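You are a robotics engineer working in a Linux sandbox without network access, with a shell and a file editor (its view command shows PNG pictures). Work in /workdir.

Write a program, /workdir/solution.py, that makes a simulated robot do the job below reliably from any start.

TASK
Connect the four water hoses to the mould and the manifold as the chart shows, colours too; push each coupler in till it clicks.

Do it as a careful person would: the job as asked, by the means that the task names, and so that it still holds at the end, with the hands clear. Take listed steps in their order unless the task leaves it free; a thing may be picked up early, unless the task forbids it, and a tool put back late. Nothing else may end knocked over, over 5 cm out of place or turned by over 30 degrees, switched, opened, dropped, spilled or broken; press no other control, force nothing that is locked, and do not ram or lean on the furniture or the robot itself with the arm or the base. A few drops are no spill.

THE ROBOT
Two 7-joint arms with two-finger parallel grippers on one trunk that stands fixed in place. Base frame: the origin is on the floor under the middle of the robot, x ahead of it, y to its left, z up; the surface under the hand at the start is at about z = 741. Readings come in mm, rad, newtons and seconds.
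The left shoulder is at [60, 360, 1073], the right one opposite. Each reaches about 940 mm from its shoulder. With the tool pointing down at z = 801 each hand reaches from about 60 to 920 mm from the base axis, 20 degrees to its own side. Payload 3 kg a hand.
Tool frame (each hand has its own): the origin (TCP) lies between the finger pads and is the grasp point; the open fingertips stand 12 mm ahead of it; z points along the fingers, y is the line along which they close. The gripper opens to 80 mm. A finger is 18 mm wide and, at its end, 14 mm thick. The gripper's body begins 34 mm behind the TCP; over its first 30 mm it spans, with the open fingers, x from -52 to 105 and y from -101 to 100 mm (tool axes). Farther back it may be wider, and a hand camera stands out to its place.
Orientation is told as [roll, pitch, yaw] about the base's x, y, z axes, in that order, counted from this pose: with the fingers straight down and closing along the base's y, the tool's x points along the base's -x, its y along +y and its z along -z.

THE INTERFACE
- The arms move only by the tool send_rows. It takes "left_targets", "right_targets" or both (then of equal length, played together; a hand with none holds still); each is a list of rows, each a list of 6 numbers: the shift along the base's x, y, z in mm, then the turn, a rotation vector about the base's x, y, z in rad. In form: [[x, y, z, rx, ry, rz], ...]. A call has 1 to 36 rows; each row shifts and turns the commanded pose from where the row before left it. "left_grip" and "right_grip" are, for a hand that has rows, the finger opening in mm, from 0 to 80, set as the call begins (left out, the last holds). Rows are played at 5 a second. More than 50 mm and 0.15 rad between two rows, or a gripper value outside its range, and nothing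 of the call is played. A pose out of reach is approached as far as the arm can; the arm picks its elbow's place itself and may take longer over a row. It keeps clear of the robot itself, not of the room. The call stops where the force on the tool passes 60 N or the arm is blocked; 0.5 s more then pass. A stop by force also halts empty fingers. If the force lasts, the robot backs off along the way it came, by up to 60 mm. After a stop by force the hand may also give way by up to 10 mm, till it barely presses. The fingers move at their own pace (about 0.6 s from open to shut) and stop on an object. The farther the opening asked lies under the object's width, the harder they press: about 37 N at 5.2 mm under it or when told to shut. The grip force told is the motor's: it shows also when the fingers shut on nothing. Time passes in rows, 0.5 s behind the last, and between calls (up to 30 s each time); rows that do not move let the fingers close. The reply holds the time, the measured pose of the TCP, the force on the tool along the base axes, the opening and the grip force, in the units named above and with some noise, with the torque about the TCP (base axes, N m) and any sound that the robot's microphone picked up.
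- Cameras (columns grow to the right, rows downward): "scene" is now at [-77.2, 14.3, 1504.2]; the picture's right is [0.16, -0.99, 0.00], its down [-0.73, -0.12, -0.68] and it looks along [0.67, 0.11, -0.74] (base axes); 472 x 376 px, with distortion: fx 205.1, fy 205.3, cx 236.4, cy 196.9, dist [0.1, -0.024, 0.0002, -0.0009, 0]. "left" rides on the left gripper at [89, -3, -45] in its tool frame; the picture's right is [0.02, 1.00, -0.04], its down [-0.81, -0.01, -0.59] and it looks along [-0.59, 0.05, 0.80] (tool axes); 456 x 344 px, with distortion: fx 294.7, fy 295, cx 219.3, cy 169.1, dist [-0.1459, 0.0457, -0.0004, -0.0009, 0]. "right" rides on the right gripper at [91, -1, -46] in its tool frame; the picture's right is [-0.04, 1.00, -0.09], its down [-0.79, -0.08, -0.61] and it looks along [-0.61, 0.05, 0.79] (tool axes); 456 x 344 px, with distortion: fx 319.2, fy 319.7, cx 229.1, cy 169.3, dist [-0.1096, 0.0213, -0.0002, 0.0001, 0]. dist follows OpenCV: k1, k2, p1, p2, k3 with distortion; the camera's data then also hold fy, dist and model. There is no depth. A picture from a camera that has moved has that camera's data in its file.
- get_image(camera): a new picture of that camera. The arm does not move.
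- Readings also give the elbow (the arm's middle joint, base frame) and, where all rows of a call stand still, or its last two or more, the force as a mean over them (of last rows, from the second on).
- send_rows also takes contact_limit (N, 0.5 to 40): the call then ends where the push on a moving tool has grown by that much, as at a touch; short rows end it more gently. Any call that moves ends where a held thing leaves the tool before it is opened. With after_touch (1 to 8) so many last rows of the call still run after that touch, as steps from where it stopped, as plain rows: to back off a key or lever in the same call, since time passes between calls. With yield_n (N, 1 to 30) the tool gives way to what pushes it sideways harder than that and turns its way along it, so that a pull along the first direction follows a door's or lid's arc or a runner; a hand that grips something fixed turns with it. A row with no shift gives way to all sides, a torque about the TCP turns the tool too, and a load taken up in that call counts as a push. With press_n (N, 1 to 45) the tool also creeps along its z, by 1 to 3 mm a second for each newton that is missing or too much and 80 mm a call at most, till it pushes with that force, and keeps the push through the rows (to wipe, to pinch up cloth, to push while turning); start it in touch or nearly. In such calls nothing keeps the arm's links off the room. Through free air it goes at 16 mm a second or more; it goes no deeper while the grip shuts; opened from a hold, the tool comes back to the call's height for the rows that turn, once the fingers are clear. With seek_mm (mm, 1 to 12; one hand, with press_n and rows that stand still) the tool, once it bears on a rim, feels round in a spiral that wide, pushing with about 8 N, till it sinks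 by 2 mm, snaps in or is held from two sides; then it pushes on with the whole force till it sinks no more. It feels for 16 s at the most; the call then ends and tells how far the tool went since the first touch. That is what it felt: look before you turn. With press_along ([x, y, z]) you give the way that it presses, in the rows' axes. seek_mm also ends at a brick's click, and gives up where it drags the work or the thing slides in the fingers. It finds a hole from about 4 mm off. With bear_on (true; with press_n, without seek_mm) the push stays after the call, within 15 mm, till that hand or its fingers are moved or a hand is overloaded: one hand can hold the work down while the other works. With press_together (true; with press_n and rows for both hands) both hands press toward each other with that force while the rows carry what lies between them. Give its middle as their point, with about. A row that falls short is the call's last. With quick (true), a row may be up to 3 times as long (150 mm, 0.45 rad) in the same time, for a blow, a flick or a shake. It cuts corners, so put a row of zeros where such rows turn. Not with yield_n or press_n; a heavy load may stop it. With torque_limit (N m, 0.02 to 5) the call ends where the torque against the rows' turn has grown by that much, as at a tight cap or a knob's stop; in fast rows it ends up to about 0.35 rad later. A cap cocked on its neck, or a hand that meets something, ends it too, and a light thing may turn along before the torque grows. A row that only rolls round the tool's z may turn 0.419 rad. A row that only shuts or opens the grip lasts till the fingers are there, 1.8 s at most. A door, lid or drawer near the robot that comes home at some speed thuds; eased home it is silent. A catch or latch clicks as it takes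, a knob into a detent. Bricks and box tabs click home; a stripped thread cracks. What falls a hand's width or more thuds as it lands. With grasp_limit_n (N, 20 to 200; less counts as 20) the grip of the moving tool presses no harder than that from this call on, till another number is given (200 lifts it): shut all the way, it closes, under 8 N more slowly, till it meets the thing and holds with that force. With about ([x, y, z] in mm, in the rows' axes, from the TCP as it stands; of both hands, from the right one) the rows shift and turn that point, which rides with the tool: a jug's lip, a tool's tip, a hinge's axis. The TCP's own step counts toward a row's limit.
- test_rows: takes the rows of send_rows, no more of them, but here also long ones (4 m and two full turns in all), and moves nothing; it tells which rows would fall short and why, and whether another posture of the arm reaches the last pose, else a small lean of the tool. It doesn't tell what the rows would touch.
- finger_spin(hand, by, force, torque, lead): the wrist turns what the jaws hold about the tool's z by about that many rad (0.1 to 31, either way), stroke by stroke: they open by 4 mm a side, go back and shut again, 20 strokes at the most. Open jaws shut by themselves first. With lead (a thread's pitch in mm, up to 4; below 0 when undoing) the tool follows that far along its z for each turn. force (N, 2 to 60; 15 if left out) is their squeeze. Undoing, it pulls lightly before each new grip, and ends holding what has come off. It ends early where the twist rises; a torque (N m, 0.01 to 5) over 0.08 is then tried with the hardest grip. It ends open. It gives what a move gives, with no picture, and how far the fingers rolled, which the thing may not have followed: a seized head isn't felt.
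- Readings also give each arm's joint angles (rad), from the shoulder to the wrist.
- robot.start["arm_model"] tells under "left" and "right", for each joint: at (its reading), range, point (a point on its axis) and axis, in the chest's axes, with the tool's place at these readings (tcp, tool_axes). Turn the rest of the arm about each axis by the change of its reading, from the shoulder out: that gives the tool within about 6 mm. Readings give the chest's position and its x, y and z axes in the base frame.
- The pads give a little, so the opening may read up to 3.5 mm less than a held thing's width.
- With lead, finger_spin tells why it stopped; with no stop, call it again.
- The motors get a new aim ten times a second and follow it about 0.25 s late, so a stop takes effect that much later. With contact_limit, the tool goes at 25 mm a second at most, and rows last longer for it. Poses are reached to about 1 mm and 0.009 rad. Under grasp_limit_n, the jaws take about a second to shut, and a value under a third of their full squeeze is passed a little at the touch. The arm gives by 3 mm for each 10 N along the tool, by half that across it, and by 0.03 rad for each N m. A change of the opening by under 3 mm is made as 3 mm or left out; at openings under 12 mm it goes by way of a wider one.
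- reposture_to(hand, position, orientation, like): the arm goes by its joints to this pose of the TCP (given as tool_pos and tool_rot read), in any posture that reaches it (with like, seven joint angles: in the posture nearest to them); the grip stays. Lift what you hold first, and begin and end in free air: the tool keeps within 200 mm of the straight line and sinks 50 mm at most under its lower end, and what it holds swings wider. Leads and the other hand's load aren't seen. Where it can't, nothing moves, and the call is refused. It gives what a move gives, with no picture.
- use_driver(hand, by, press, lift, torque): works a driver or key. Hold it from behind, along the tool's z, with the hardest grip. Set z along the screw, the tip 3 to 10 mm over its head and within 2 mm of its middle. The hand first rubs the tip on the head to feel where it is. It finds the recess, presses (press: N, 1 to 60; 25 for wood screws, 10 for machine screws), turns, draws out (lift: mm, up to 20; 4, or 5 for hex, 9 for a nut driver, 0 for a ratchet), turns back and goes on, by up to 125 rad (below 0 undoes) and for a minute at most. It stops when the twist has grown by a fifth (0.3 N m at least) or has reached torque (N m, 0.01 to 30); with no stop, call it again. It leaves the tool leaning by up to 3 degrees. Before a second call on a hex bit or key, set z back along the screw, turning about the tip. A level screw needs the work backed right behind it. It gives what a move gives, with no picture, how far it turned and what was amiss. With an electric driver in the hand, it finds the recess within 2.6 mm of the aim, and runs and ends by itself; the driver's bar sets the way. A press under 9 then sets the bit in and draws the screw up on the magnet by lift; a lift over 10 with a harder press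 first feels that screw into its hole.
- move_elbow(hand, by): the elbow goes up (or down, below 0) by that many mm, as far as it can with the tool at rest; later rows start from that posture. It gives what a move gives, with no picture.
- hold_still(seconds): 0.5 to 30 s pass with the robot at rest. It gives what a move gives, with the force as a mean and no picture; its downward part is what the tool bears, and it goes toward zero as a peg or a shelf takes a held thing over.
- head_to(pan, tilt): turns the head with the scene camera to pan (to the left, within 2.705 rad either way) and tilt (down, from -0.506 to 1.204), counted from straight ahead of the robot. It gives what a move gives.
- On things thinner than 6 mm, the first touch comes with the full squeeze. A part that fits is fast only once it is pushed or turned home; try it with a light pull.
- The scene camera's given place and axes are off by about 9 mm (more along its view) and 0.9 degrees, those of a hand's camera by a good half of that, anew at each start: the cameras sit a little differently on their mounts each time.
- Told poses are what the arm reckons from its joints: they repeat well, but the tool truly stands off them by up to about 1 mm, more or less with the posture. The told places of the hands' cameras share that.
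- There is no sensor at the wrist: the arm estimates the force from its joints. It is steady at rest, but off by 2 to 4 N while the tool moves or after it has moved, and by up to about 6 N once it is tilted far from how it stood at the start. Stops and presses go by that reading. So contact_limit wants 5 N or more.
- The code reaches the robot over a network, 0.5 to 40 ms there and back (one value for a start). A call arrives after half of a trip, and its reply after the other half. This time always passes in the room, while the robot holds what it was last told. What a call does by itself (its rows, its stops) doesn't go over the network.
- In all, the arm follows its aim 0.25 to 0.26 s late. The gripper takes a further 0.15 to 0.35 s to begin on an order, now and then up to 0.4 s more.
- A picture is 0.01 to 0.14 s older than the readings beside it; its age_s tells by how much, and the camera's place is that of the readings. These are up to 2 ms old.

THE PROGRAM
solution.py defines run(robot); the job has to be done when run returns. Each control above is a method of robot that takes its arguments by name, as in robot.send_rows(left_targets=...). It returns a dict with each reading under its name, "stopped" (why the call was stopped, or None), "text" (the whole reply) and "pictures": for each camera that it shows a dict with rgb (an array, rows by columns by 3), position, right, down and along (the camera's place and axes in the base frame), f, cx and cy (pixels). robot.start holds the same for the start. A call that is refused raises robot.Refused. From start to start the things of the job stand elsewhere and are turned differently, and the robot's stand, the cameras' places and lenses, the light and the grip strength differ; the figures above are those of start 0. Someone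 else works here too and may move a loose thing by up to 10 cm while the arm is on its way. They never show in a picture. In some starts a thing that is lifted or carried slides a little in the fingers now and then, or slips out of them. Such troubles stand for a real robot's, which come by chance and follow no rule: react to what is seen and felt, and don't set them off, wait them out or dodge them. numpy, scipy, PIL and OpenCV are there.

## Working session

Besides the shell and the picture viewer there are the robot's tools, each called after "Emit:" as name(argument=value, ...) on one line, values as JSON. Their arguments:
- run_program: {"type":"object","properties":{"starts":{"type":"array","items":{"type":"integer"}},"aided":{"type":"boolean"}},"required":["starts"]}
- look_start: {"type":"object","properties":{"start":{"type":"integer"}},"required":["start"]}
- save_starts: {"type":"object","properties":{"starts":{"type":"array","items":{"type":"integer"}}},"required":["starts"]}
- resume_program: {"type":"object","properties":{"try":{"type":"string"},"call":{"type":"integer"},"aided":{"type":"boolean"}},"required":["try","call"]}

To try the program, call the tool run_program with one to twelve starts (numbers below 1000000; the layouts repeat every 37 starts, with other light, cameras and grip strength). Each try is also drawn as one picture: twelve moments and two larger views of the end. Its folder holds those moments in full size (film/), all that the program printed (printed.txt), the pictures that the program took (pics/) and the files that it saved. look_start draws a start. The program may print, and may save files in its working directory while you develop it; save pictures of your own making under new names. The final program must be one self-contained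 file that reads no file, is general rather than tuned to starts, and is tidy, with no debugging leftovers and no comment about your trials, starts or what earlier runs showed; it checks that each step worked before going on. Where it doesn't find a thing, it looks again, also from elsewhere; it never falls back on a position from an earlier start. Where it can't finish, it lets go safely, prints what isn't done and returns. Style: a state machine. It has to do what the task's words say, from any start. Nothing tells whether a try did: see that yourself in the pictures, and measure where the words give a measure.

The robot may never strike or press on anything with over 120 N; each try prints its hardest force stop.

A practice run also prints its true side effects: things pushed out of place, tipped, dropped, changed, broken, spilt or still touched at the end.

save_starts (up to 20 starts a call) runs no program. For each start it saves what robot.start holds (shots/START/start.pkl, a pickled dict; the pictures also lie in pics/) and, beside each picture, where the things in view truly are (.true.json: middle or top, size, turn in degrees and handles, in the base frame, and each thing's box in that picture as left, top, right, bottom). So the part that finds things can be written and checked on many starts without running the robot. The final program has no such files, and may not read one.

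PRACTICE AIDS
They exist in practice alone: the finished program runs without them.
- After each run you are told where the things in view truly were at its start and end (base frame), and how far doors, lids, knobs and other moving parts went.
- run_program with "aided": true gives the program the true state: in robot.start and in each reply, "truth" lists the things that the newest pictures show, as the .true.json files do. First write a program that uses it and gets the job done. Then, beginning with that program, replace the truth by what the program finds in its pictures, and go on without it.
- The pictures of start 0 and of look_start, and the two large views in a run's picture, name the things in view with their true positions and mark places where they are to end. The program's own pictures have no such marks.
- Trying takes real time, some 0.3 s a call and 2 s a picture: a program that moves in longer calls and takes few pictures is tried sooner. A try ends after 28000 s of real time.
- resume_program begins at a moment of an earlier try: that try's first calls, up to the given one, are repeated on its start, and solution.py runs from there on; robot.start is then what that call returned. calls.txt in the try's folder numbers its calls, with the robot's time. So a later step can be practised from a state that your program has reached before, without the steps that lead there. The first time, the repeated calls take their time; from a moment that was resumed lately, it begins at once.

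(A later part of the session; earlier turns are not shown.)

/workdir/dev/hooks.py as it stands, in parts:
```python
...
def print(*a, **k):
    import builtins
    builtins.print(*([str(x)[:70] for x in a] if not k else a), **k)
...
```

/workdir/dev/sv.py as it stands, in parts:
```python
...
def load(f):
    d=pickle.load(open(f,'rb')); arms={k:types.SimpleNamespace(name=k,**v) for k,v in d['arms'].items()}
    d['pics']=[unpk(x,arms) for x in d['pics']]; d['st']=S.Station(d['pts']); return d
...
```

View /workdir/runs/030_start25/film.png

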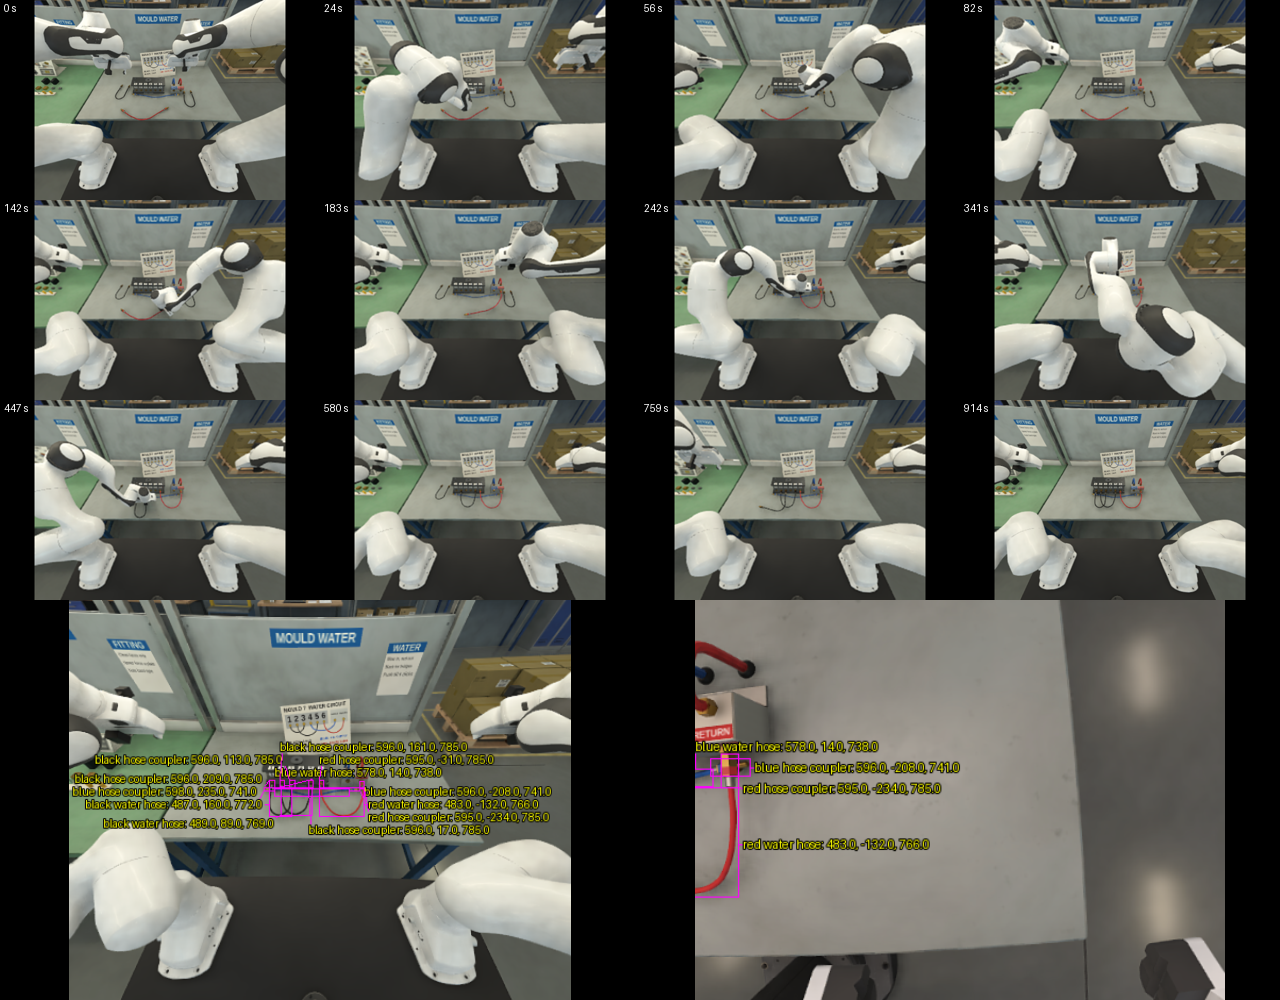

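```bash
cd /workdir && cmp solution.py /tmp/sol_029_final.py && cat src/60_plan.py
```

```text
# ---------------------------------------------------------------- choosing the next move

GRIP_BACK, GRIP_RISE, GRIP_OPENING = 4.0, 7.3, 29.0     # the TCP from a coupler's middle; the open fingers
LEANS, TOW_LEANS = np.radians([25, 33]), np.radians([0, 15, -15, 30])
SKEWS = np.radians([0, 25, -25, 50, -50])
CARRY_HEIGHT, LAY_HEIGHT = 95.0, 19.0
HOIST_HEIGHTS = np.array([45, 290, 290, 290, 215, 150, 60])     # up, across and down in an arc
STAGE_YS, ASIDE_YS = (-100, 320), [(-540, -460), (320, 400)]    # where hoisted hoses are laid
FREE_DEPTH = 130.0                  # from here to the front the hand may turn as it likes
CRAMPED_DEPTH = 80.0                # a hose nearer to the ports must not be shut in
ROOM = 7.0                          # that the hand keeps from fixed parts
GOOD_ENOUGH, FAIR, HOPELESS = 1.1, 2.5, 30.0        # costs of moves
SHIFT_COST, HOIST_COST = 0.4, 1.0
SHIFT_SAMPLES = 400
# Ways to a port: how deep they begin, how deep and how far aside they pass, the share of the turn made by then.
PLAIN_WAYS = [(FREE_DEPTH, FREE_DEPTH, 0, 1.0), (260, 260, 0, 0.5)]
ALL_WAYS = [(begin, depth, aside, share) for depth in (FREE_DEPTH, 190, 250, 310) for begin in {FREE_DEPTH, depth}
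            for aside in (0, -100, 100, -200, 200) for share in (0.0, 0.5, 1.0)]


def grip_on(arm, coupler, heading, lean):
    """The pose that grips a coupler."""
    point = coupler.centre - GRIP_BACK * direction(coupler.heading) + GRIP_RISE * UP
    return arm.facing(point, heading, lean + coupler.rise * np.cos(heading - coupler.heading))


def pinch_on(arm, point, heading, lean, bench_z):
    """The pose that grips a hose at this point, the fingertips just clear of the bench."""
    lowest = bench_z + 1.3 + 12 * np.cos(lean) + 9 * abs(np.sin(lean))
    return arm.facing(at_height(point, max(point[2] + 1, lowest)), heading, lean)


@dataclass(eq=False)
class Hold:
    """A way to take a hose at a node of its chain: by a coupler, or else by a piece of the hose itself."""
    cost: float
    arm: Arm
    pose: Pose
    node: int
    kink: float             # that the fingers put into the hose
    opening: float
    coupler: Coupler
    piece: np.ndarray


@dataclass(eq=False)
class Move:
    """Take hold at grasp and follow route: to plug the coupler into port, or with no port to lay it down there."""
    cost: float
    planner: "Planner"
    hold: Hold
    grasp: Pose
    route: list
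    port: int = None

    @property
    def poses(self):
        """The hand's whole way, from high over the grasp to where it lets go."""
        if self.port is None:
            end = self.route[-1].at(at_height(self.route[-1].point, self.planner.station.bench_z + LAY_HEIGHT))
        else:
            end = self.planner.plug_pose(self.hold, self.port)
        return [self.grasp.shifted(200 * UP), self.grasp, *self.route, end]


def best_moves(planners, shifts_made):
    """Moves, the best first; the more shifts were made in a row, the less another is wanted."""
    first, *others = sorted(planners, key=Planner.place_in_line)
    shift_cost = SHIFT_COST * (1 + shifts_made)
    for other in others:
        if other.hose in first.hose.burdens:
            yield from ranked(move for move in other.hoists_aside(shift_cost) if move.cost < FAIR)
    moves = list(first.plugs())
    yield from ranked(move for move in moves if move.cost < GOOD_ENOUGH)
    moves = [move for move in moves if move.cost >= GOOD_ENOUGH] + list(first.relayings(shift_cost))
    yield from ranked(move for move in moves if move.cost < FAIR)
    moves = [move for move in moves if move.cost >= FAIR]
    for other in others:
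        moves += other.moves_out_of_turn(first, shift_cost)
    yield from ranked(moves)


def ranked(moves):
    """The passable moves, the cheapest first, and only a few for each hold."""
    holds = []
    for move in sorted(moves, key=lambda move: move.cost):
        if move.cost < HOPELESS and holds.count(move.hold) < 3 and move.planner.is_passable(move):
            holds.append(move.hold)
            yield move


def is_inside(arch, places):
    """Whether the places lie between a connected hose and the ports."""
    return np.abs(np.angle((arch[1:] - places[..., None]) / (arch[:-1] - places[..., None])).sum(-1)) > np.pi


def gaps_to(targets, places):
    """How far each of the places is from the nearest target."""
    tree = KDTree(np.c_[targets.real, targets.imag])
    return tree.query(np.stack([places.real, places.imag], axis=-1))[0]


class Planner:
    """Weighs the moves for one hose that is to join two ports, the left one first."""

    def __init__(self, hose, ports, others, station, seated, arms, failures, chance):
        self.hose, self.ports, self.station, self.seated = hose, ports, station, seated
        self.arms, self.failures, self.chance = arms, failures, chance
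        self.nodes = np.r_[[hose.couplers[0].centre], resampled(hose.path, NODES - 2), [hose.couplers[1].centre]]
        self.chain = station.flat(self.nodes)
        self.seen_ends = [node for node, coupler in zip(ENDS, hose.couplers) if coupler in hose.in_sight]
        self.is_free_u = hose.colour == "black" and hose.anchor is None
        self.obstacles = np.concatenate([np.zeros(0)] + [station.flat(other.outline()) for other in others])
        self.loose_ends = np.array([station.flat(coupler.centre) for other in others for coupler in other.in_sight])
        self.arches = [station.flat(other.path) for other in others if not other.in_sight]
        self.depth = -self.chain.real.mean()

    def place_in_line(self):
        """First a begun hose, then the long ones from the top or from the ports out, then the black from the right."""
        if self.hose.colour == "black":
            return self.hose.anchor is None, 2, self.chain.imag.mean()
        is_below = any(other.colour != "black" for other in self.hose.burdens)
        return self.hose.anchor is None, int(is_below and self.depth > CRAMPED_DEPTH), self.depth

    def moves_out_of_turn(self, first, base_cost):
        """Moves for this hose while the first in line cannot go on.

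        They cost less if it lies in that one's way, and more if it would shut that one in at the ports.
        """
        loose_part = first.chain if first.hose.anchor is None else first.chain[:MIDDLE]
        in_the_way = (gaps_to(self.chain, loose_part).min() < 50
                      or (first.is_free_u and np.abs(self.chain.imag).min() < 220))
        if in_the_way and self.bend_holds():
            return self.hoists_aside(base_cost + 1.5)
        may_overtake = not self.is_free_u and (in_the_way or first.hose.anchor is None)
        extra = (2 if may_overtake else 6) + 5 * ramp(first.depth - CRAMPED_DEPTH, 20, -20)
        return [replace(move, cost=move.cost + extra) for move in [*self.plugs(), *self.relayings(base_cost)]]

    # ---- what the hand needs

    def room(self, arm, pose, opening=GRIP_OPENING, also_seated=()):
        return self.station.room(arm.outline(pose, opening), [*self.seated, *also_seated])

    def leeway(self, pose, own=(), opening=GRIP_OPENING):
        """How far the open fingers keep from the other hoses, and from these points of the hose itself."""
        offsets = np.r_[self.obstacles, own] - self.station.flat(pose.point)
        offsets = offsets * np.exp(1j * (self.station.heading - pose.yaw))
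        outside = np.maximum(np.abs(offsets.real) - 12, np.abs(offsets.imag) - opening / 2 - 14)
        return outside.min(initial=99) - HOSE_RADIUS

    def is_passable(self, move):
        """Whether the hand gets along the route; the first lift is made higher if that helps."""
        if all(map(move.hold.arm.within_reach, move.route)):
            for lift in (45.0, 115.0):
                move.route[0] = move.grasp.shifted(lift * UP)
                if all(self.room(move.hold.arm, pose, 20) > ROOM - 2 for pose in poses_along(move.route, 15, 0.15)):
                    return True
        return False

    def way_back(self, trail):
        """Poses that lead back along the trail till there is free bench under the hand."""
        for count in range(len(trail) - 1, 0, -1):
            for pose in poses_along([trail[count], trail[count - 1]], 15, 0.3):
                if FREE_DEPTH - 5 < -self.station.flat(pose.point).real < BENCH_DEPTH - 35 and self.leeway(pose) > 12:
                    return trail[count:-1][::-1] + [pose]
        return trail[:-1][::-1]

    # ---- where the hose can be taken

    def hold(self, arm, node, side, skew, lean):
        """The hold at a node with the hand turned by side and skew; None if there is no room for it."""
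        coupler, piece, cost = dict(zip(ENDS, self.hose.couplers)).get(node), None, 0.7 * abs(skew)
        if coupler:
            pose = grip_on(arm, coupler, coupler.heading + side + skew, lean)
        else:
            piece = resampled(self.nodes[node - 1:node + 2], 9)[2:-2]
            heading = heading_of(piece[-1] - piece[0]) + side + skew
            pose = pinch_on(arm, self.nodes[node], heading, lean, self.station.bench_z)
            cost += 0.25 + 0.03 * min(node, NODES - 1 - node) + 0.7 * abs(lean)
        opening = max(((GRIP_OPENING if coupler else 18) + 18 * abs(np.sin(skew))) / np.cos(skew), GRIP_OPENING)
        far_parts = self.hose.outline(beyond=70, from_share=node / (NODES - 1))
        leeway = self.leeway(pose, self.station.flat(far_parts), opening)
        failures = sum(np.linalg.norm(pose.point - point) < 15 for point in self.failures)
        if leeway > -2 and failures < 2 and arm.within_reach(pose) and self.room(arm, pose, opening) > ROOM:
            cost += 0.4 * ramp(leeway, 6, -2) + failures + np.linalg.norm(pose.point - arm.shoulder) / 4000
            return Hold(cost, arm, pose, node, 0.0 if coupler else skew, opening, coupler, piece)
        return None

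    def holds(self, nodes, leans, skews, sides=(0, np.pi)):
        """The plainest hold that there is for each node, arm and side."""
        found = [next(filter(None, (self.hold(arm, node, side, skew, lean) for skew in skews for lean in leans)), None)
                 for node, arm, side in itertools.product(nodes, self.arms, sides)]
        return list(filter(None, found))

    def nodes_within(self, nodes, depth):
        return [node for node in nodes if -self.chain[node].real < depth]

    def bend_holds(self):
        nodes = self.nodes_within(range(MIDDLE - 1, MIDDLE + 2), BENCH_DEPTH + 35) if self.is_free_u else []
        return self.holds(nodes, TOW_LEANS[:3], SKEWS[:3]) + self.holds(nodes, TOW_LEANS[3:], SKEWS[:3])

    # ---- what comes of a move

    def pairing(self, chain, anchor):
        """(port, turn) for the first and the last coupler that leave the hose in a plain arc, with least turning."""
        first_angle, *_, last_angle = link_angles(chain)
        options = []
        for (first, last), bend in ((self.ports, np.pi), (self.ports[::-1], -np.pi)):
            for whole_turns in (-1, 0, 1) if anchor is None else (0,) if anchor == last else ():
                turn = wrap(-last_angle) + 2 * np.pi * whole_turns
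                options.append(((first, turn + last_angle - first_angle - bend), (last, turn)))
        return min(options, key=lambda ends: sum(turn ** 2 for _, turn in ends))

    def awkwardness(self, chain, anchor):
        """How hard it would be to take the chain's first coupler and plug it in."""
        station = self.station
        port, turn = self.pairing(chain, anchor)[0]
        couplers = Coupler("", station.spot(chain[0], HEX_FLAT), station.heading - turn), station.seated_coupler(port)
        grips = {arm: [grip_on(arm, coupler, coupler.heading, LEANS[0]) for coupler in couplers] for arm in self.arms}
        served = any(all(arm.within_reach(grip, EASY_SPAN) for grip in grips[arm])
                     for arm in self.arms if arm.can_face(couplers[0].heading))
        arm, grip = self.arms[0], grips[self.arms[0]][0]
        margin = min(10 + 0.2 * np.abs(self.chain[ENDS] - chain[0]).min(), 30)
        tightest = min(self.room(arm, grip, also_seated=[anchor]) - ROOM, self.leeway(grip, chain[4:]) + 2)
        cost = ((not served) + ramp(tightest, margin, 0) + ramp(tightest, 0, -40) + 2 * ramp(abs(turn), 2.4, 4.4)
                + 2 * ramp(-chain[0].real, BENCH_DEPTH - 15 - margin, BENCH_DEPTH + 10))
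        return cost * (1.5 if anchor is None else 3)

    def risks(self, history, held):
        """For each chain, the cost of what may go amiss on its way."""
        ends, ys = history[..., ENDS], self.station.port_ys
        depth, steps = -ends.real, np.diff(ends, axis=0)
        doubt = np.minimum(0.1 * np.cumsum(np.abs(steps), axis=0), 50)
        over_edge = ramp((depth[1:] + doubt).max(0) - np.maximum(depth[0] + 3, BENCH_DEPTH - 35), 0, 50)
        port_gap = np.where((ends.imag > ys.min() - 55) & (ends.imag < ys.max() + 70), np.minimum(depth, 40), 40)
        into_ports = ramp(port_gap[0] - port_gap.min(0), 5, 40)
        towed = np.maximum((steps * np.exp(-1j * np.angle(history[1:, :, [1, -2]] - ends[1:]))).real, 0).sum(0)
        pushed = np.abs(steps).sum(0) - towed
        over_hoses = (np.abs(steps) * (gaps_to(self.obstacles, ends[1:]) < 15)).sum(0)
        trailing = np.abs(held[:, None] - ENDS) > 3
        angles = link_angles(history[1:])
        curl = np.ptp(angles, axis=2)
        strain = np.abs(np.diff(angles - relaxed_angles(history[0], self.hose.colour)))
        kink = (ramp(strain.max((0, 2)), 32 * DEG, 66 * DEG)
                + 2 * ramp(curl.max(0) - np.maximum(curl[0], 215 * DEG), 0, 100 * DEG))
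        overhang = ramp(-history[-1].real.min(1), BENCH_DEPTH, BENCH_DEPTH + 100)
        crowding = 0.5 * ramp(gaps_to(self.loose_ends, history[-1]).min(1), 50, 25)
        of_ends = 5 * over_edge + into_ports + towed / 2000 + pushed / 200 + over_hoses / 100
        return ((of_ends * trailing).sum(1) + 2 * kink + overhang + crowding
                + HOPELESS * self.overstretched(history, held))

    def overstretched(self, history, held):
        """For each chain, whether it would pull at its seated coupler."""
        if self.hose.anchor is None:
            return False
        pull = np.abs(history[:, np.arange(len(held)), held] - self.chain[-2])
        length = np.cumsum(np.abs(np.diff(self.chain))[-2::-1])[::-1][held]
        return pull.max(0) > np.maximum(length - 35, pull[0] + 3)

    def follow(self, chains, held, places, turns=None):
        """The history of chains whose held nodes are led through places; with turns, the first link turns so."""
        aims = np.full((LEG_STEPS * (places.shape[1] - 1), *chains.shape), np.nan, complex)
        aims[:, np.arange(len(chains)), held] = stepped(places)
        if turns is not None:
            aims[..., 1] = aims[..., 0] + (chains[:, 1] - chains[:, 0]) * np.exp(1j * stepped(turns))
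        if self.hose.anchor is not None:
            aims[..., -2:] = self.chain[-2:]
        colour = self.hose.colour
        return slide(chains, colour, BENDING if turns is None else HANGING_BENDING[colour], aims)

    def plug_ways(self, chains, ways):
        """For each chain, (cost, port, places, turns) of each of the ways to plug its first coupler in."""
        ports, places, turns = [], [], []
        for chain in chains:
            port, turn = self.pairing(chain, self.hose.anchor)[0]
            start, mouth = chain[0], 1j * self.station.port_ys[port]
            for begin, depth, aside, share in ways:
                ports.append(port)
                places.append([start, complex(min(start.real, -begin), start.imag), mouth + complex(-depth, aside),
                               mouth - FREE_DEPTH, mouth - HEX_FRONT])
                turns.append(turn * np.array([0, 0, share, 1, 1]))
        places, turns, held = np.array(places), np.array(turns), np.zeros(len(ports), int)
        history = self.follow(np.repeat(chains, len(ways), axis=0), held, places, turns)
        costs = self.risks(history, held) + np.hypot(np.abs(np.diff(places)), 60 * np.diff(turns)).sum(1) / 3000
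        if self.hose.anchor is None:
            costs += [self.awkwardness(chain[::-1], port) for chain, port in zip(history[-1], ports)]
        options = list(zip(costs, ports, places[:, :-1], turns[:, :-1]))
        return [options[first:first + len(ways)] for first in range(0, len(options), len(ways))]

    # ---- the moves

    def moves(self, cost, hold, places, turns, port=None, heights=CARRY_HEIGHT):
        """The move that leads a hold through the places with these turns, if the wrist allows it."""
        arm, heading = hold.arm, wrap(hold.arm.heading(hold.pose))
        for start in (heading, heading + 2 * np.pi * arm.side):
            if all(map(arm.can_face, start + turns)):
                grasp = arm.facing(hold.pose.point, start, hold.pose.pitch)
                route = [arm.facing(self.station.spot(place, height), start + turn, grasp.pitch)
                         for place, turn, height in np.broadcast(places, turns, heights)]
                return [Move(cost + hold.cost, self, hold, grasp, route, port)]
        return []

    def plugs(self):
        """Moves that plug a coupler in."""
        for node, holds in itertools.groupby(self.holds(self.seen_ends, LEANS, [0], [0]), key=lambda hold: hold.node):
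            options = self.plug_ways([self.chain[::-1] if node else self.chain], ALL_WAYS)[0]
            for hold, (cost, port, places, turns) in itertools.product(holds, options):
                if hold.arm.within_reach(self.plug_pose(hold, port)):
                    stretch = np.linalg.norm(self.station.ports[port] - hold.arm.shoulder)
                    yield from self.moves(cost + stretch / 4000, hold, places, turns, port)

    def plug_pose(self, hold, port):
        return grip_on(hold.arm, self.station.seated_coupler(port, gap=-12), self.station.heading, hold.pose.pitch)

    def relayings(self, base_cost):
        """Moves that lay the hose elsewhere, weighed by how well it could be plugged in from there."""
        return [*self.shifts(base_cost), *self.hoists(base_cost, STAGE_YS, to_plug=True)]

    def hoists_aside(self, base_cost):
        return self.hoists(base_cost, ASIDE_YS[int(self.chain.imag.mean() > -150)], to_plug=False)

    def hoists(self, base_cost, ys, to_plug):
        """Moves that lift a U-shaped hose clear by its bend, set its couplers down between ys and lay it out."""
        holds = self.bend_holds()
        if not holds:
            return
        angles = relaxed_angles(self.chain, self.hose.colour)
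        shape = np.cumsum(np.r_[0, np.abs(np.diff(self.chain)) * np.exp(1j * np.pi * angles / abs(angles[-1]))])
        shape -= shape[ENDS].mean()
        shape *= -abs(shape[MIDDLE]) / shape[MIDDLE]
        landings = -np.arange(70, 200, 25) + 1j * np.arange(*ys, 20)[:, None]
        results = landings.reshape(-1, 1, 1) + np.exp(1j * DEG * np.arange(-75, 91, 15))[:, None] * shape
        on_bench = (results.real > 5 - BENCH_DEPTH) & (results.imag > BENCH_SIDES[0]) & (results.imag < BENCH_SIDES[1])
        results = results[on_bench.all(2)]
        ends, gaps = results[:, ENDS], gaps_to(self.obstacles, results)
        splayed = -ends.real.mean(1) + 0.85 * np.ptp(ends.real, axis=1)
        costs = (base_cost + 3 * ramp(splayed, BENCH_DEPTH - 45, BENCH_DEPTH)
                 + ramp(gaps[:, ENDS].min(1), 55, 10) + 0.5 * ramp(gaps.min(1), 30, 5))
        costs += self.prospects(results) if to_plug else ramp(gaps.min(1), 150, 0) + np.ptp(ends.real, axis=1) / 300
        for hold in holds:
            node, start = hold.node, self.chain[hold.node]
            entry = complex(np.clip(start.real, -190, -FREE_DEPTH), start.imag)
            for cost, result in zip(costs, results):
                landing, goal = result[ENDS].mean(), result[node]
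                turn = np.angle((result[node + 1] - result[node - 1]) / (self.chain[node + 1] - self.chain[node - 1]))
                places = [start, entry, complex(min(landing.real, -FREE_DEPTH), landing.imag), landing, landing,
                          0.3 * landing + 0.7 * goal, goal]
                yield from self.moves(cost + 0.5 * abs(node - MIDDLE), hold, places, turn * (np.arange(7) > 1),
                                      heights=HOIST_HEIGHTS)

    def shifts(self, base_cost):
        """Moves that tow the hose over the bench."""
        nodes = range(2, NODES - 2 if self.hose.anchor is None else MIDDLE + 2)
        holds = self.holds(self.nodes_within(nodes, BENCH_DEPTH - 10), TOW_LEANS, SKEWS)
        holds += self.holds(self.seen_ends, [*LEANS, *TOW_LEANS[:3]], SKEWS) * (1 + len(holds) // 6)
        if not holds:
            return
        holds = self.chance.choice(holds, SHIFT_SAMPLES)
        held = np.array([hold.node for hold in holds])
        places = np.array([self.shift_places(self.chain[node]) for node in held])
        history = self.follow(np.tile(self.chain, (len(holds), 1)), held, places)
        angles = link_angles(history)[:, np.arange(len(holds)), np.minimum(held, NODES - 2)]
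        turns = (np.unwrap(angles, axis=0) - angles[0])[::LEG_STEPS].T
        results = self.follow(history[-1], held, np.full((len(holds), 2), np.nan))[-1]
        prospects = self.prospects(results)
        if self.is_free_u and not self.bend_holds():
            bends = results[:, MIDDLE]
            hoisting = HOIST_COST + 2 * ramp(-bends.real, 150, 90) + 2 * ramp(gaps_to(self.obstacles, bends), 60, 30)
            prospects = np.minimum(prospects, hoisting)
        costs = (base_cost + self.risks(history, held) + np.abs(np.diff(places)).sum(1) / 3000
                 + ramp(np.abs(results - history[-1]).max(1), 8, 50) + 6 * self.hooked_arches(places) + prospects)
        for cost, hold, way, turning in zip(costs, holds, places, turns):
            if abs(way[-1] - way[0]) > 30:
                yield from self.moves(cost, hold, way, (turning - hold.kink) * [0, 0, 1, 1])

    def hooked_arches(self, places):
        """For each way, how many connected hoses it would drag along if this hose lies under them."""
        insides = [is_inside(arch, stepped(places)) for arch in self.arches
                   if not is_inside(arch, self.chain[ENDS]).any()]
        return sum(inside[0] & ~inside.all(0) for inside in insides)

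    def shift_places(self, start):
        """The corners of a random way from start to the free bench."""
        ys = [start.imag, *self.station.port_ys[list(self.ports)]]
        goal = complex(-self.chance.uniform(FREE_DEPTH, BENCH_DEPTH - 35),
                       np.clip(self.chance.uniform(min(ys) - 300, max(ys) + 300), *BENCH_SIDES))
        detours = np.maximum(self.chance.uniform(-200, 200, 2), 0)
        entry = complex(max(min(start.real, -FREE_DEPTH - detours[0]), 45 - BENCH_DEPTH), start.imag)
        middle = (entry + goal) / 2
        return [start, entry, complex(min(middle.real, -FREE_DEPTH - detours[1]), middle.imag), goal]

    def prospects(self, chains):
        """For each chain, the cost of going on from there."""
        if self.hose.anchor is not None:
            flopping = ramp(-chains.real.min(1), BENCH_DEPTH - 55, BENCH_DEPTH - 30)
            return flopping + [self.awkwardness(chain, self.hose.anchor) for chain in chains]
        either_end = np.r_[chains, chains[:, ::-1]]
        costs = [self.awkwardness(chain, None) + min(cost for cost, *_ in options)
                 for chain, options in zip(either_end, self.plug_ways(either_end, PLAIN_WAYS))]
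        return np.reshape(costs, (2, -1)).min(0)
```

```bash
cd /workdir && ls runs/030_start25/pics | grep png | head -40 | tr '\n' ' '; cat src/40_ports.py | sed -n '/^class Station/,$p'; cat src/55_survey.py
```

```text
000_left.png 000_right.png 000_scene.png 005_left.png 008_left.png 011_left.png 015_left.png 018_left.png 022_left.png 025_left.png 029_left.png 032_left.png 036_left.png 042_right.png 045_right.png 049_right.png 052_right.png 056_right.png 059_right.png 063_right.png 066_right.png 070_right.png 074_right.png 077_right.png 083_left.png 086_left.png 095_right.png 099_right.png 111_right.png 128_right.png 131_right.png 135_left.png 139_left.png 147_left.png 150_left.png 162_left.png 173_left.png 177_left.png 181_right.png 184_right.png class Station:
    """The ports, and their frame: x into the mould, y to the left, z up from the bench."""

    def __init__(self, ports):
        self.ports = ports
        self.left = unit(at_height(np.linspace(1, -1, 6) @ ports[:6], 0.0))
        self.inward = np.cross(self.left, UP)
        self.heading = heading_of(self.inward)
        self.axes = np.array([self.inward, self.left, UP])
        self.origin = ports[:6].mean(0) - PORT_HEIGHT * UP
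        self.port_ys = self.local(ports)[:, 1]

    @property
    def bench_z(self):
        return self.origin[2]

    def local(self, points):
        return (np.asarray(points, float) - self.origin) @ self.axes.T

    def world(self, points):
        return self.origin + np.asarray(points, float) @ self.axes

    def flat(self, points):
        """Points as seen from above: x + iy."""
        return self.local(points) @ [1, 1j, 0]

    def spot(self, place, height):
        return self.world([place.real, place.imag, height])

    def seated_coupler(self, port, colour="", gap=0.0):
        """A coupler in the port, gap mm short of its seat."""
        return Coupler(colour, self.ports[port] - (HEX_FRONT + gap) * self.inward, self.heading)

    def boxes(self, seated=()):
        """The mould, the manifold, its feed pipes and the ports, each as its local x, y and z ranges."""
        mould, manifold = self.port_ys[:6], self.port_ys[6:]
        boxes = [((8, 128), (mould.min() - 48, mould.max() + 48), (0, 120)),
                 ((8, 96), (manifold.min() - 32, manifold.max() + 32), (0, 84))]
        boxes += [((40, 136), (y - 10, y + 10), (0, 132)) for y in manifold]
        boxes += [((-48 if port in seated else 0, 20), (y - 10, y + 10), (42, 62))
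                  for port, y in enumerate(self.port_ys)]
        return np.array(boxes, float)

    def cover(self, picture, seated):
        """1 where these parts hide the bench in the picture."""
        return picture.cover([self.world(box_corners(*box)) for box in self.boxes(seated) + [-2, 2]])

    def room(self, points, seated):
        """How far the points keep from these parts, from what lies under them and from the chart behind."""
        boxes = np.r_[self.boxes(seated), [((CHART_DEPTH, 999), (-CHART_SPAN, CHART_SPAN), (0, 290))]]
        boxes[:, 2, 0] = -99
        local = self.local(points).reshape(-1, 1, 3)
        return np.maximum(boxes[..., 0] - local, local - boxes[..., 1]).max(2).min()


# ---------------------------------------------------------------- the bench

@dataclass(eq=False)
class Hose:
    """A hose with its path from the first coupler's tail to the second's."""
    path: np.ndarray
    couplers: list
    in_sight: list          # the couplers that were seen lying loose
    anchor: int = None      # the port in which the second coupler sits
    burdens: list = None    # the loose hoses that lie on it

    def __post_init__(self):
        self.path = resampled(self.path, round(length_of(self.path) / LINK) + 1)

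    @property
    def colour(self):
        return self.couplers[0].colour

    def outline(self, beyond=-1.0, from_share=0.0):
        """Points within a hose's radius of its surface; only those so far beyond a share of its length."""
        count = len(self.path)
        kept = np.abs(np.arange(count) - from_share * (count - 1)) * LINK > beyond
        body = np.r_[box_corners((HEX_REAR, -3, HEX_FRONT), (-6, 6), [0]), [(TIP - 4, 0, 0)]]
        return np.concatenate([self.path[kept]] + [coupler.centre + body @ coupler.axes.T
                                                   for coupler, keep in zip(self.couplers, kept[[0, -1]]) if keep])


def length_of(path):
    return np.linalg.norm(np.diff(path, axis=0), axis=1).sum()


def resampled(path, count):
    """So many evenly spaced points along the path."""
    along = np.r_[0, np.cumsum(np.linalg.norm(np.diff(path, axis=0), axis=1))]
    return np.stack([np.interp(np.linspace(0, along[-1], count), along, column) for column in path.T], axis=1)


def joined(one, other, length):
    """(misfit, path) of a hose of about this length that was traced from both its ends."""
    gaps = np.linalg.norm((one[:, None] - other)[..., :2], axis=2)
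    lengths = LINK * np.add.outer(np.arange(len(one)), np.arange(len(other))) + gaps
    opposed = unit(np.gradient(one, axis=0)) @ unit(np.gradient(other, axis=0)).T
    misfit = gaps + 0.5 * np.abs(lengths - length) + 25 * (1 + opposed)
    first, second = np.unravel_index(misfit.argmin(), misfit.shape)
    return misfit.min(), np.r_[one[:first + 1], other[second::-1]]


def prolonged(path, length):
    """The path, carried straight on till it is this long."""
    ahead = direction(heading_of(path[-1] - path[-4]))
    return np.r_[path, [path[-1] + max(length - length_of(path), 1.0) * ahead]]


def locate_hose(pictures, colour, piece, bench_z):
    """The shift that brings a short piece of hose to where the pictures show it, or None."""
    across = unit(np.cross(UP, piece[-1] - piece[0]))
    lowest = bench_z + HOSE_RADIUS - piece[:, 2].mean()
    shifts = plane_grid(np.zeros(3), across, UP, np.arange(-18, 19), np.arange(max(lowest, -30), 30)).reshape(-1, 3)
    score = np.min([picture.sample(cv2.GaussianBlur(picture.maps[colour], (0, 0), 3.5), piece + shifts[:, None]).mean(1)
                    for picture in pictures], axis=0)
    return shifts[score.argmax()] if score.max() > 0.35 else None


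def seat_gap(pictures, station, port, colour):
    """How far a coupler of this colour stands out from its seat in the port, and how clearly it shows (0 to 1)."""
    gaps = np.arange(-3, 15, 0.25)
    top = station.ports[port] + 7.5 * UP - HEX_FRONT * station.inward
    picture = max(pictures, key=lambda picture: unit(picture.centre - top)[2])

    def share(name, rear, front):
        strips = [plane_grid(top + aside * station.left, station.inward, -station.inward,
                             np.arange(rear, front, 0.5), gaps) for aside in (-5, 0, 5)]
        return np.mean([picture.sample(picture.maps[name], strip).mean(1) for strip in strips], axis=0)

    score = (share("brass", BAND_FRONT, BAND_FRONT + 10) + share(colour, BAND_REAR + 2, BAND_FRONT - 2)
             - share("brass", BAND_REAR + 2, BAND_FRONT - 2)) / 2
    return gaps[score > score.max() - 0.03].mean(), score.max()


class Bench:
    """The couplers and hoses that pictures taken from above show."""

    def __init__(self, pictures, station, seated):
        self.station, self.views, found = station, [], []
        for picture in pictures:
            hidden = np.maximum(station.cover(picture, seated), cv2.dilate(picture.finger_cover(), np.ones((15, 15))))
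            clear = np.pad(1 - hidden[2:-2, 2:-2], 2)
            inks = {colour: cv2.GaussianBlur(picture.maps[colour], (0, 0), 1.3) for colour in COLOURS}
            self.views.append((picture, {colour: np.dstack([ink * clear, clear]) for colour, ink in inks.items()}))
            found += [(score - np.linalg.norm((coupler.centre - picture.centre)[:2]) / 1500, coupler)
                      for score, coupler in find_couplers(picture, station.bench_z + HEX_FLAT, hidden)
                      if -BENCH_DEPTH - 40 < station.flat(coupler.centre).real < 2 * CHART_DEPTH]

        self.couplers = []
        for _, coupler in sorted(found, key=lambda entry: -entry[0]):
            known = [other.colour for other in self.couplers] + list(seated.values())
            if known.count(coupler.colour) < 2 * HOSES.count(coupler.colour) and not any(
                    self._same(coupler, other) for other in self.couplers):
                self.couplers.append(coupler)

    @staticmethod
    def _same(one, other):
        alike = one.colour == other.colour and abs(wrap(one.heading - other.heading)) < 20 * DEG
        return np.linalg.norm(one.centre - other.centre) < (17 if alike else 14)

    def ink(self, colour, points):
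        """How well the pictures that see these points agree that a hose of this colour is there."""
        total = np.zeros((len(points), 2))
        for picture, layers in self.views:
            if np.linalg.norm((points[0] - picture.centre)[:2]) < 480:
                total += picture.sample(layers[colour], points[None])[0]
        return total[:, 0] / np.maximum(total[:, 1], 0.5)

    def trace(self, coupler):
        """Follow a hose through space from its coupler as far as it is seen; points every LINK mm."""
        turns, climbs = (v.ravel() for v in np.meshgrid(np.arange(-24, 25, 4) * DEG, (0.0, -3.0, 3.0)))
        effort = 0.4 + 2.5 * turns ** 2 + 0.01 * np.abs(climbs)
        lowest = self.station.bench_z + HOSE_RADIUS
        paths, headings, scores = coupler.point(TAIL)[None, None], np.array([coupler.heading + np.pi]), np.zeros(1)
        best, best_score = None, -np.inf
        for count in range(int(1.1 * HOSE_LENGTHS[coupler.colour] / LINK)):
            parent, choice = np.divmod(np.arange(len(paths) * len(turns)), len(turns))
            ahead = headings[parent] + turns[choice]
            points = paths[parent, -1] + np.c_[LINK * np.cos(ahead), LINK * np.sin(ahead), climbs[choice]]
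            points[:, 2] = np.maximum(points[:, 2], lowest)
            fresh = np.linalg.norm(paths[:, :-4] - paths[:, -1:], axis=2).min(1, initial=99) > 6
            total = (scores[parent] + self.ink(coupler.colour, points) * fresh[parent] - effort[choice]
                     - (points[:, 2] - lowest) / 1500)
            order = np.argsort(-total)[:2000]
            cells = np.c_[points[order] // 3, ahead[order] // (10 * DEG)]
            kept = order[np.sort(np.unique(cells, axis=0, return_index=True)[1])[:250]]
            paths = np.concatenate([paths[parent[kept]], points[kept, None]], axis=1)
            headings, scores = ahead[kept], total[kept]
            if scores[0] > best_score or count < 4:
                best, best_score = paths[0], scores[0]
            elif scores[0] < best_score - 3:
                break
        return best

    def lies_under(self, hose, other):
        """Whether the hose is hidden where the other one crosses it."""
        path = resampled(hose.path, 200)
        crossing = path[KDTree(resampled(other.path, 200)[:, :2]).query(path[:, :2])[0] < 5]
        return other is not hose and len(crossing) > 0 and self.ink(hose.colour, crossing).min() < 0.6

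    def connected_hose(self, colour, ports):
        couplers = [self.station.seated_coupler(port, colour) for port in ports]
        return Hose(joined(*map(self.trace, couplers), HOSE_LENGTHS[colour])[1], couplers, [])

    def loose_hoses(self, colour, anchors, free_hoses):
        """The hoses of one colour: one from each of the anchor ports, and so many that lie free."""
        loose = [coupler for coupler in self.couplers if coupler.colour == colour]
        ports = {self.station.seated_coupler(port, colour): port for port in anchors}
        traces = {coupler: self.trace(coupler) for coupler in [*loose, *ports]}
        joins = {(one, other): joined(traces[one], traces[other], HOSE_LENGTHS[colour])
                 for one, other in itertools.permutations(traces, 2)}
        count = len(anchors)
        padded = loose + [None] * (count + 2 * free_hoses - len(loose))
        pairings = [list(zip(order, ports)) + list(zip(order[count::2], order[count + 1::2]))
                    for order in itertools.permutations(padded)]
        for pair in min(pairings, key=lambda pairs: sum(joins[pair][0] if pair in joins else 70 for pair in pairs)):
            one, other = pair
            if pair in joins:
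                path = joins[pair][1]
            elif one or other:
                other = one or other
                path = prolonged(traces[other], HOSE_LENGTHS[colour])[::-1]
                heading = heading_of(path[0] - path[1])
                one = Coupler(colour, path[0] - TAIL * direction(heading), heading)
            else:
                continue
            yield Hose(path, [one, other], [coupler for coupler in (one, other) if coupler in loose], ports.get(other))
```

```bash
cd /workdir && python - <<'EOF'
import cv2, numpy as np
d='runs/030_start25/pics/'
n=['005_left','008_left','042_right','077_right','083_left','086_left']
im=[cv2.resize(cv2.imread(d+x+'.png'),None,fx=1.2,fy=1.2) for x in n]
cv2.imwrite('v/s25.png',np.vstack([np.hstack(im[:3]),np.hstack(im[3:])]))
EOF
```

```text
(no output)
```

View /workdir/v/s25.png

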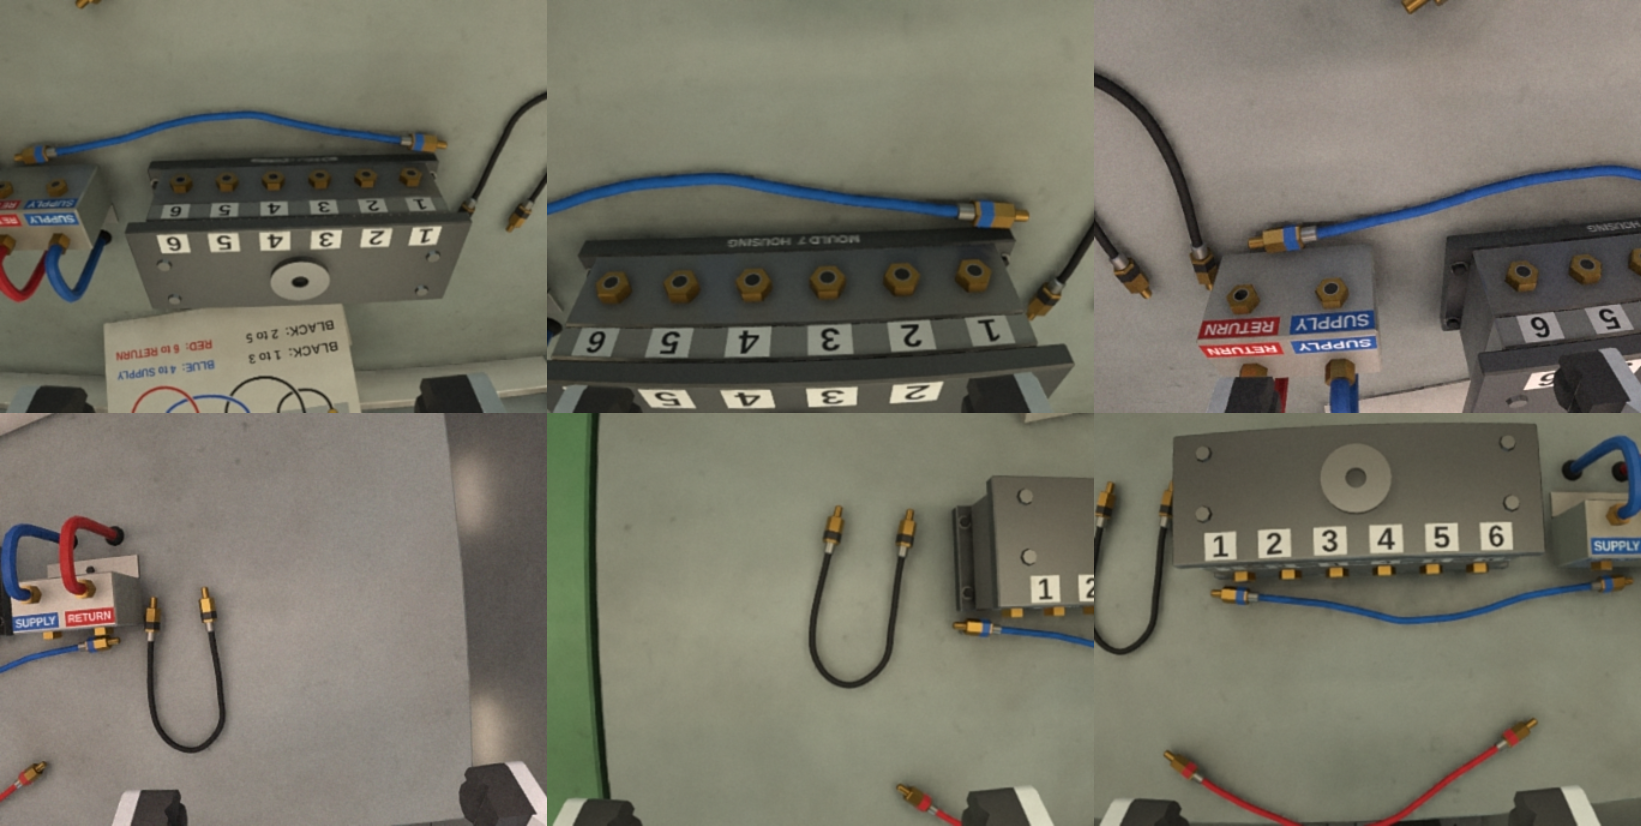

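```bash
cd /workdir && ls shots | tr '\n' ' '; ls shots/$(ls shots | head -1) shots/$(ls shots | head -1)/pics; python -c "
import json,glob
f=sorted(glob.glob('shots/*/pics/*scene*.true.json'))[0]
for t in json.load(open(f)) if isinstance(json.load(open(f)),list) else json.load(open(f))['things']: print(str(t)[:260])
" | head -30; ls dev; python - <<'EOF'
import cv2, numpy as np, glob
im=[]
for s in (30,31):
    fs=sorted(glob.glob(f'runs/030_start{s}/pics/*.png'),key=lambda f:int(f.split('/')[-1].split('_')[0]))[-4:]
    im.append(np.hstack([cv2.resize(cv2.imread(f),None,fx=.9,fy=.9) for f in fs]))
cv2.imwrite('v/e.png',np.vstack(im))
EOF
```

```text
0 1 10 11 111 12 13 14 15 16 17 18 19 2 20 21 22 23 3 37 38 4 5 6 60 7 74 8 9 shots/0:
pics
start.pkl

shots/0/pics:
000_left.json
000_left.png
000_left.true.json
000_right.json
000_right.png
000_right.true.json
000_scene.json
000_scene.png
000_scene.true.json
{'name': 'blue water hose', 'centre': [627.0, 68.0, 746.0], 'corners': [[675.0, -120.0, 749.0], [675.0, -120.0, 749.0], [599.0, 260.0, 749.0], [599.0, 260.0, 749.0]], 'top_z': 749.0, 'box': [210, 190, 286, 197]}
{'name': 'blue hose coupler', 'centre': [595.0, 289.0, 749.0], 'size': [20.0, 17.0, 51.0], 'yaw': 7.0, 'tilt': 90, 'foot_top_z': [741.0, 758.0], 'box': [199, 192, 210, 196]}
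{'name': 'blue hose coupler', 'centre': [683.0, -149.0, 749.0], 'size': [20.0, 17.0, 51.0], 'yaw': -164.0, 'tilt': 90, 'foot_top_z': [741.0, 758.0], 'box': [285, 188, 296, 192]}
{'name': 'red water hose', 'centre': [622.0, -71.0, 752.0], 'corners': [[577.0, -260.0, 753.0], [653.0, 117.0, 749.0], [653.0, 117.0, 749.0], [577.0, -260.0, 753.0]], 'top_z': 754.0, 'box': [240, 188, 317, 209]}
{'name': 'red hose coupler', 'centre': [646.0, 145.0, 749.0], 'size': [20.0, 17.0, 51.0], 'yaw': 13.0, 'tilt': 90, 'foot_top_z': [741.0, 758.0], 'box': [229, 187, 240, 191]}
{'name': 'red hose coupler', 'centre': [576.0, -290.0, 750.0], 'size': [20.0, 17.0, 51.0], 'yaw': 176.0, 'tilt': 85, 'foot_top_z': [739.0, 761.0], 'box': [316, 207, 330, 212]}
{'name': 'black water hose', 'centre': [605.0, 400.0, 746.0], 'corners': [[564.0, 355.0, 745.0], [690.0, 388.0, 749.0], [675.0, 458.0, 749.0], [545.0, 411.0, 745.0]], 'top_z': 749.0, 'box': [173, 179, 193, 202]}
{'name': 'black hose coupler', 'centre': [704.0, 462.0, 749.0], 'size': [20.0, 17.0, 51.0], 'yaw': -82.0, 'tilt': 90, 'foot_top_z': [741.0, 758.0], 'box': [175, 172, 180, 180]}
{'name': 'black hose coupler', 'centre': [717.0, 402.0, 749.0], 'size': [20.0, 17.0, 51.0], 'yaw': -62.0, 'tilt': 90, 'foot_top_z': [741.0, 758.0], 'box': [187, 172, 192, 180]}
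{'name': 'black water hose', 'centre': [530.0, -274.0, 746.0], 'corners': [[599.0, -336.0, 749.0], [620.0, -248.0, 749.0], [482.0, -235.0, 745.0], [474.0, -294.0, 745.0]], 'top_z': 749.0, 'box': [308, 202, 334, 231]}
{'name': 'black hose coupler', 'centre': [649.0, -255.0, 749.0], 'size': [20.0, 17.0, 51.0], 'yaw': -103.0, 'tilt': 90, 'foot_top_z': [741.0, 758.0], 'box': [311, 194, 316, 202]}
{'name': 'black hose coupler', 'centre': [628.0, -343.0, 749.0], 'size': [20.0, 17.0, 51.0], 'yaw': -103.0, 'tilt': 90, 'foot_top_z': [741.0, 758.0], 'box': [331, 199, 336, 207]}
cases.py
collect.py
err.py
err2.py
fitm.py
hooks.py
hs.py
kin.py
lg.sh
lib.py
ll.py
mv.py
near.py
near2.py
offline.py
old_plan.py
pinch.py
post.py
resume39.py
resume45.py
snap.py
sub.py
sv.py
why.py
```

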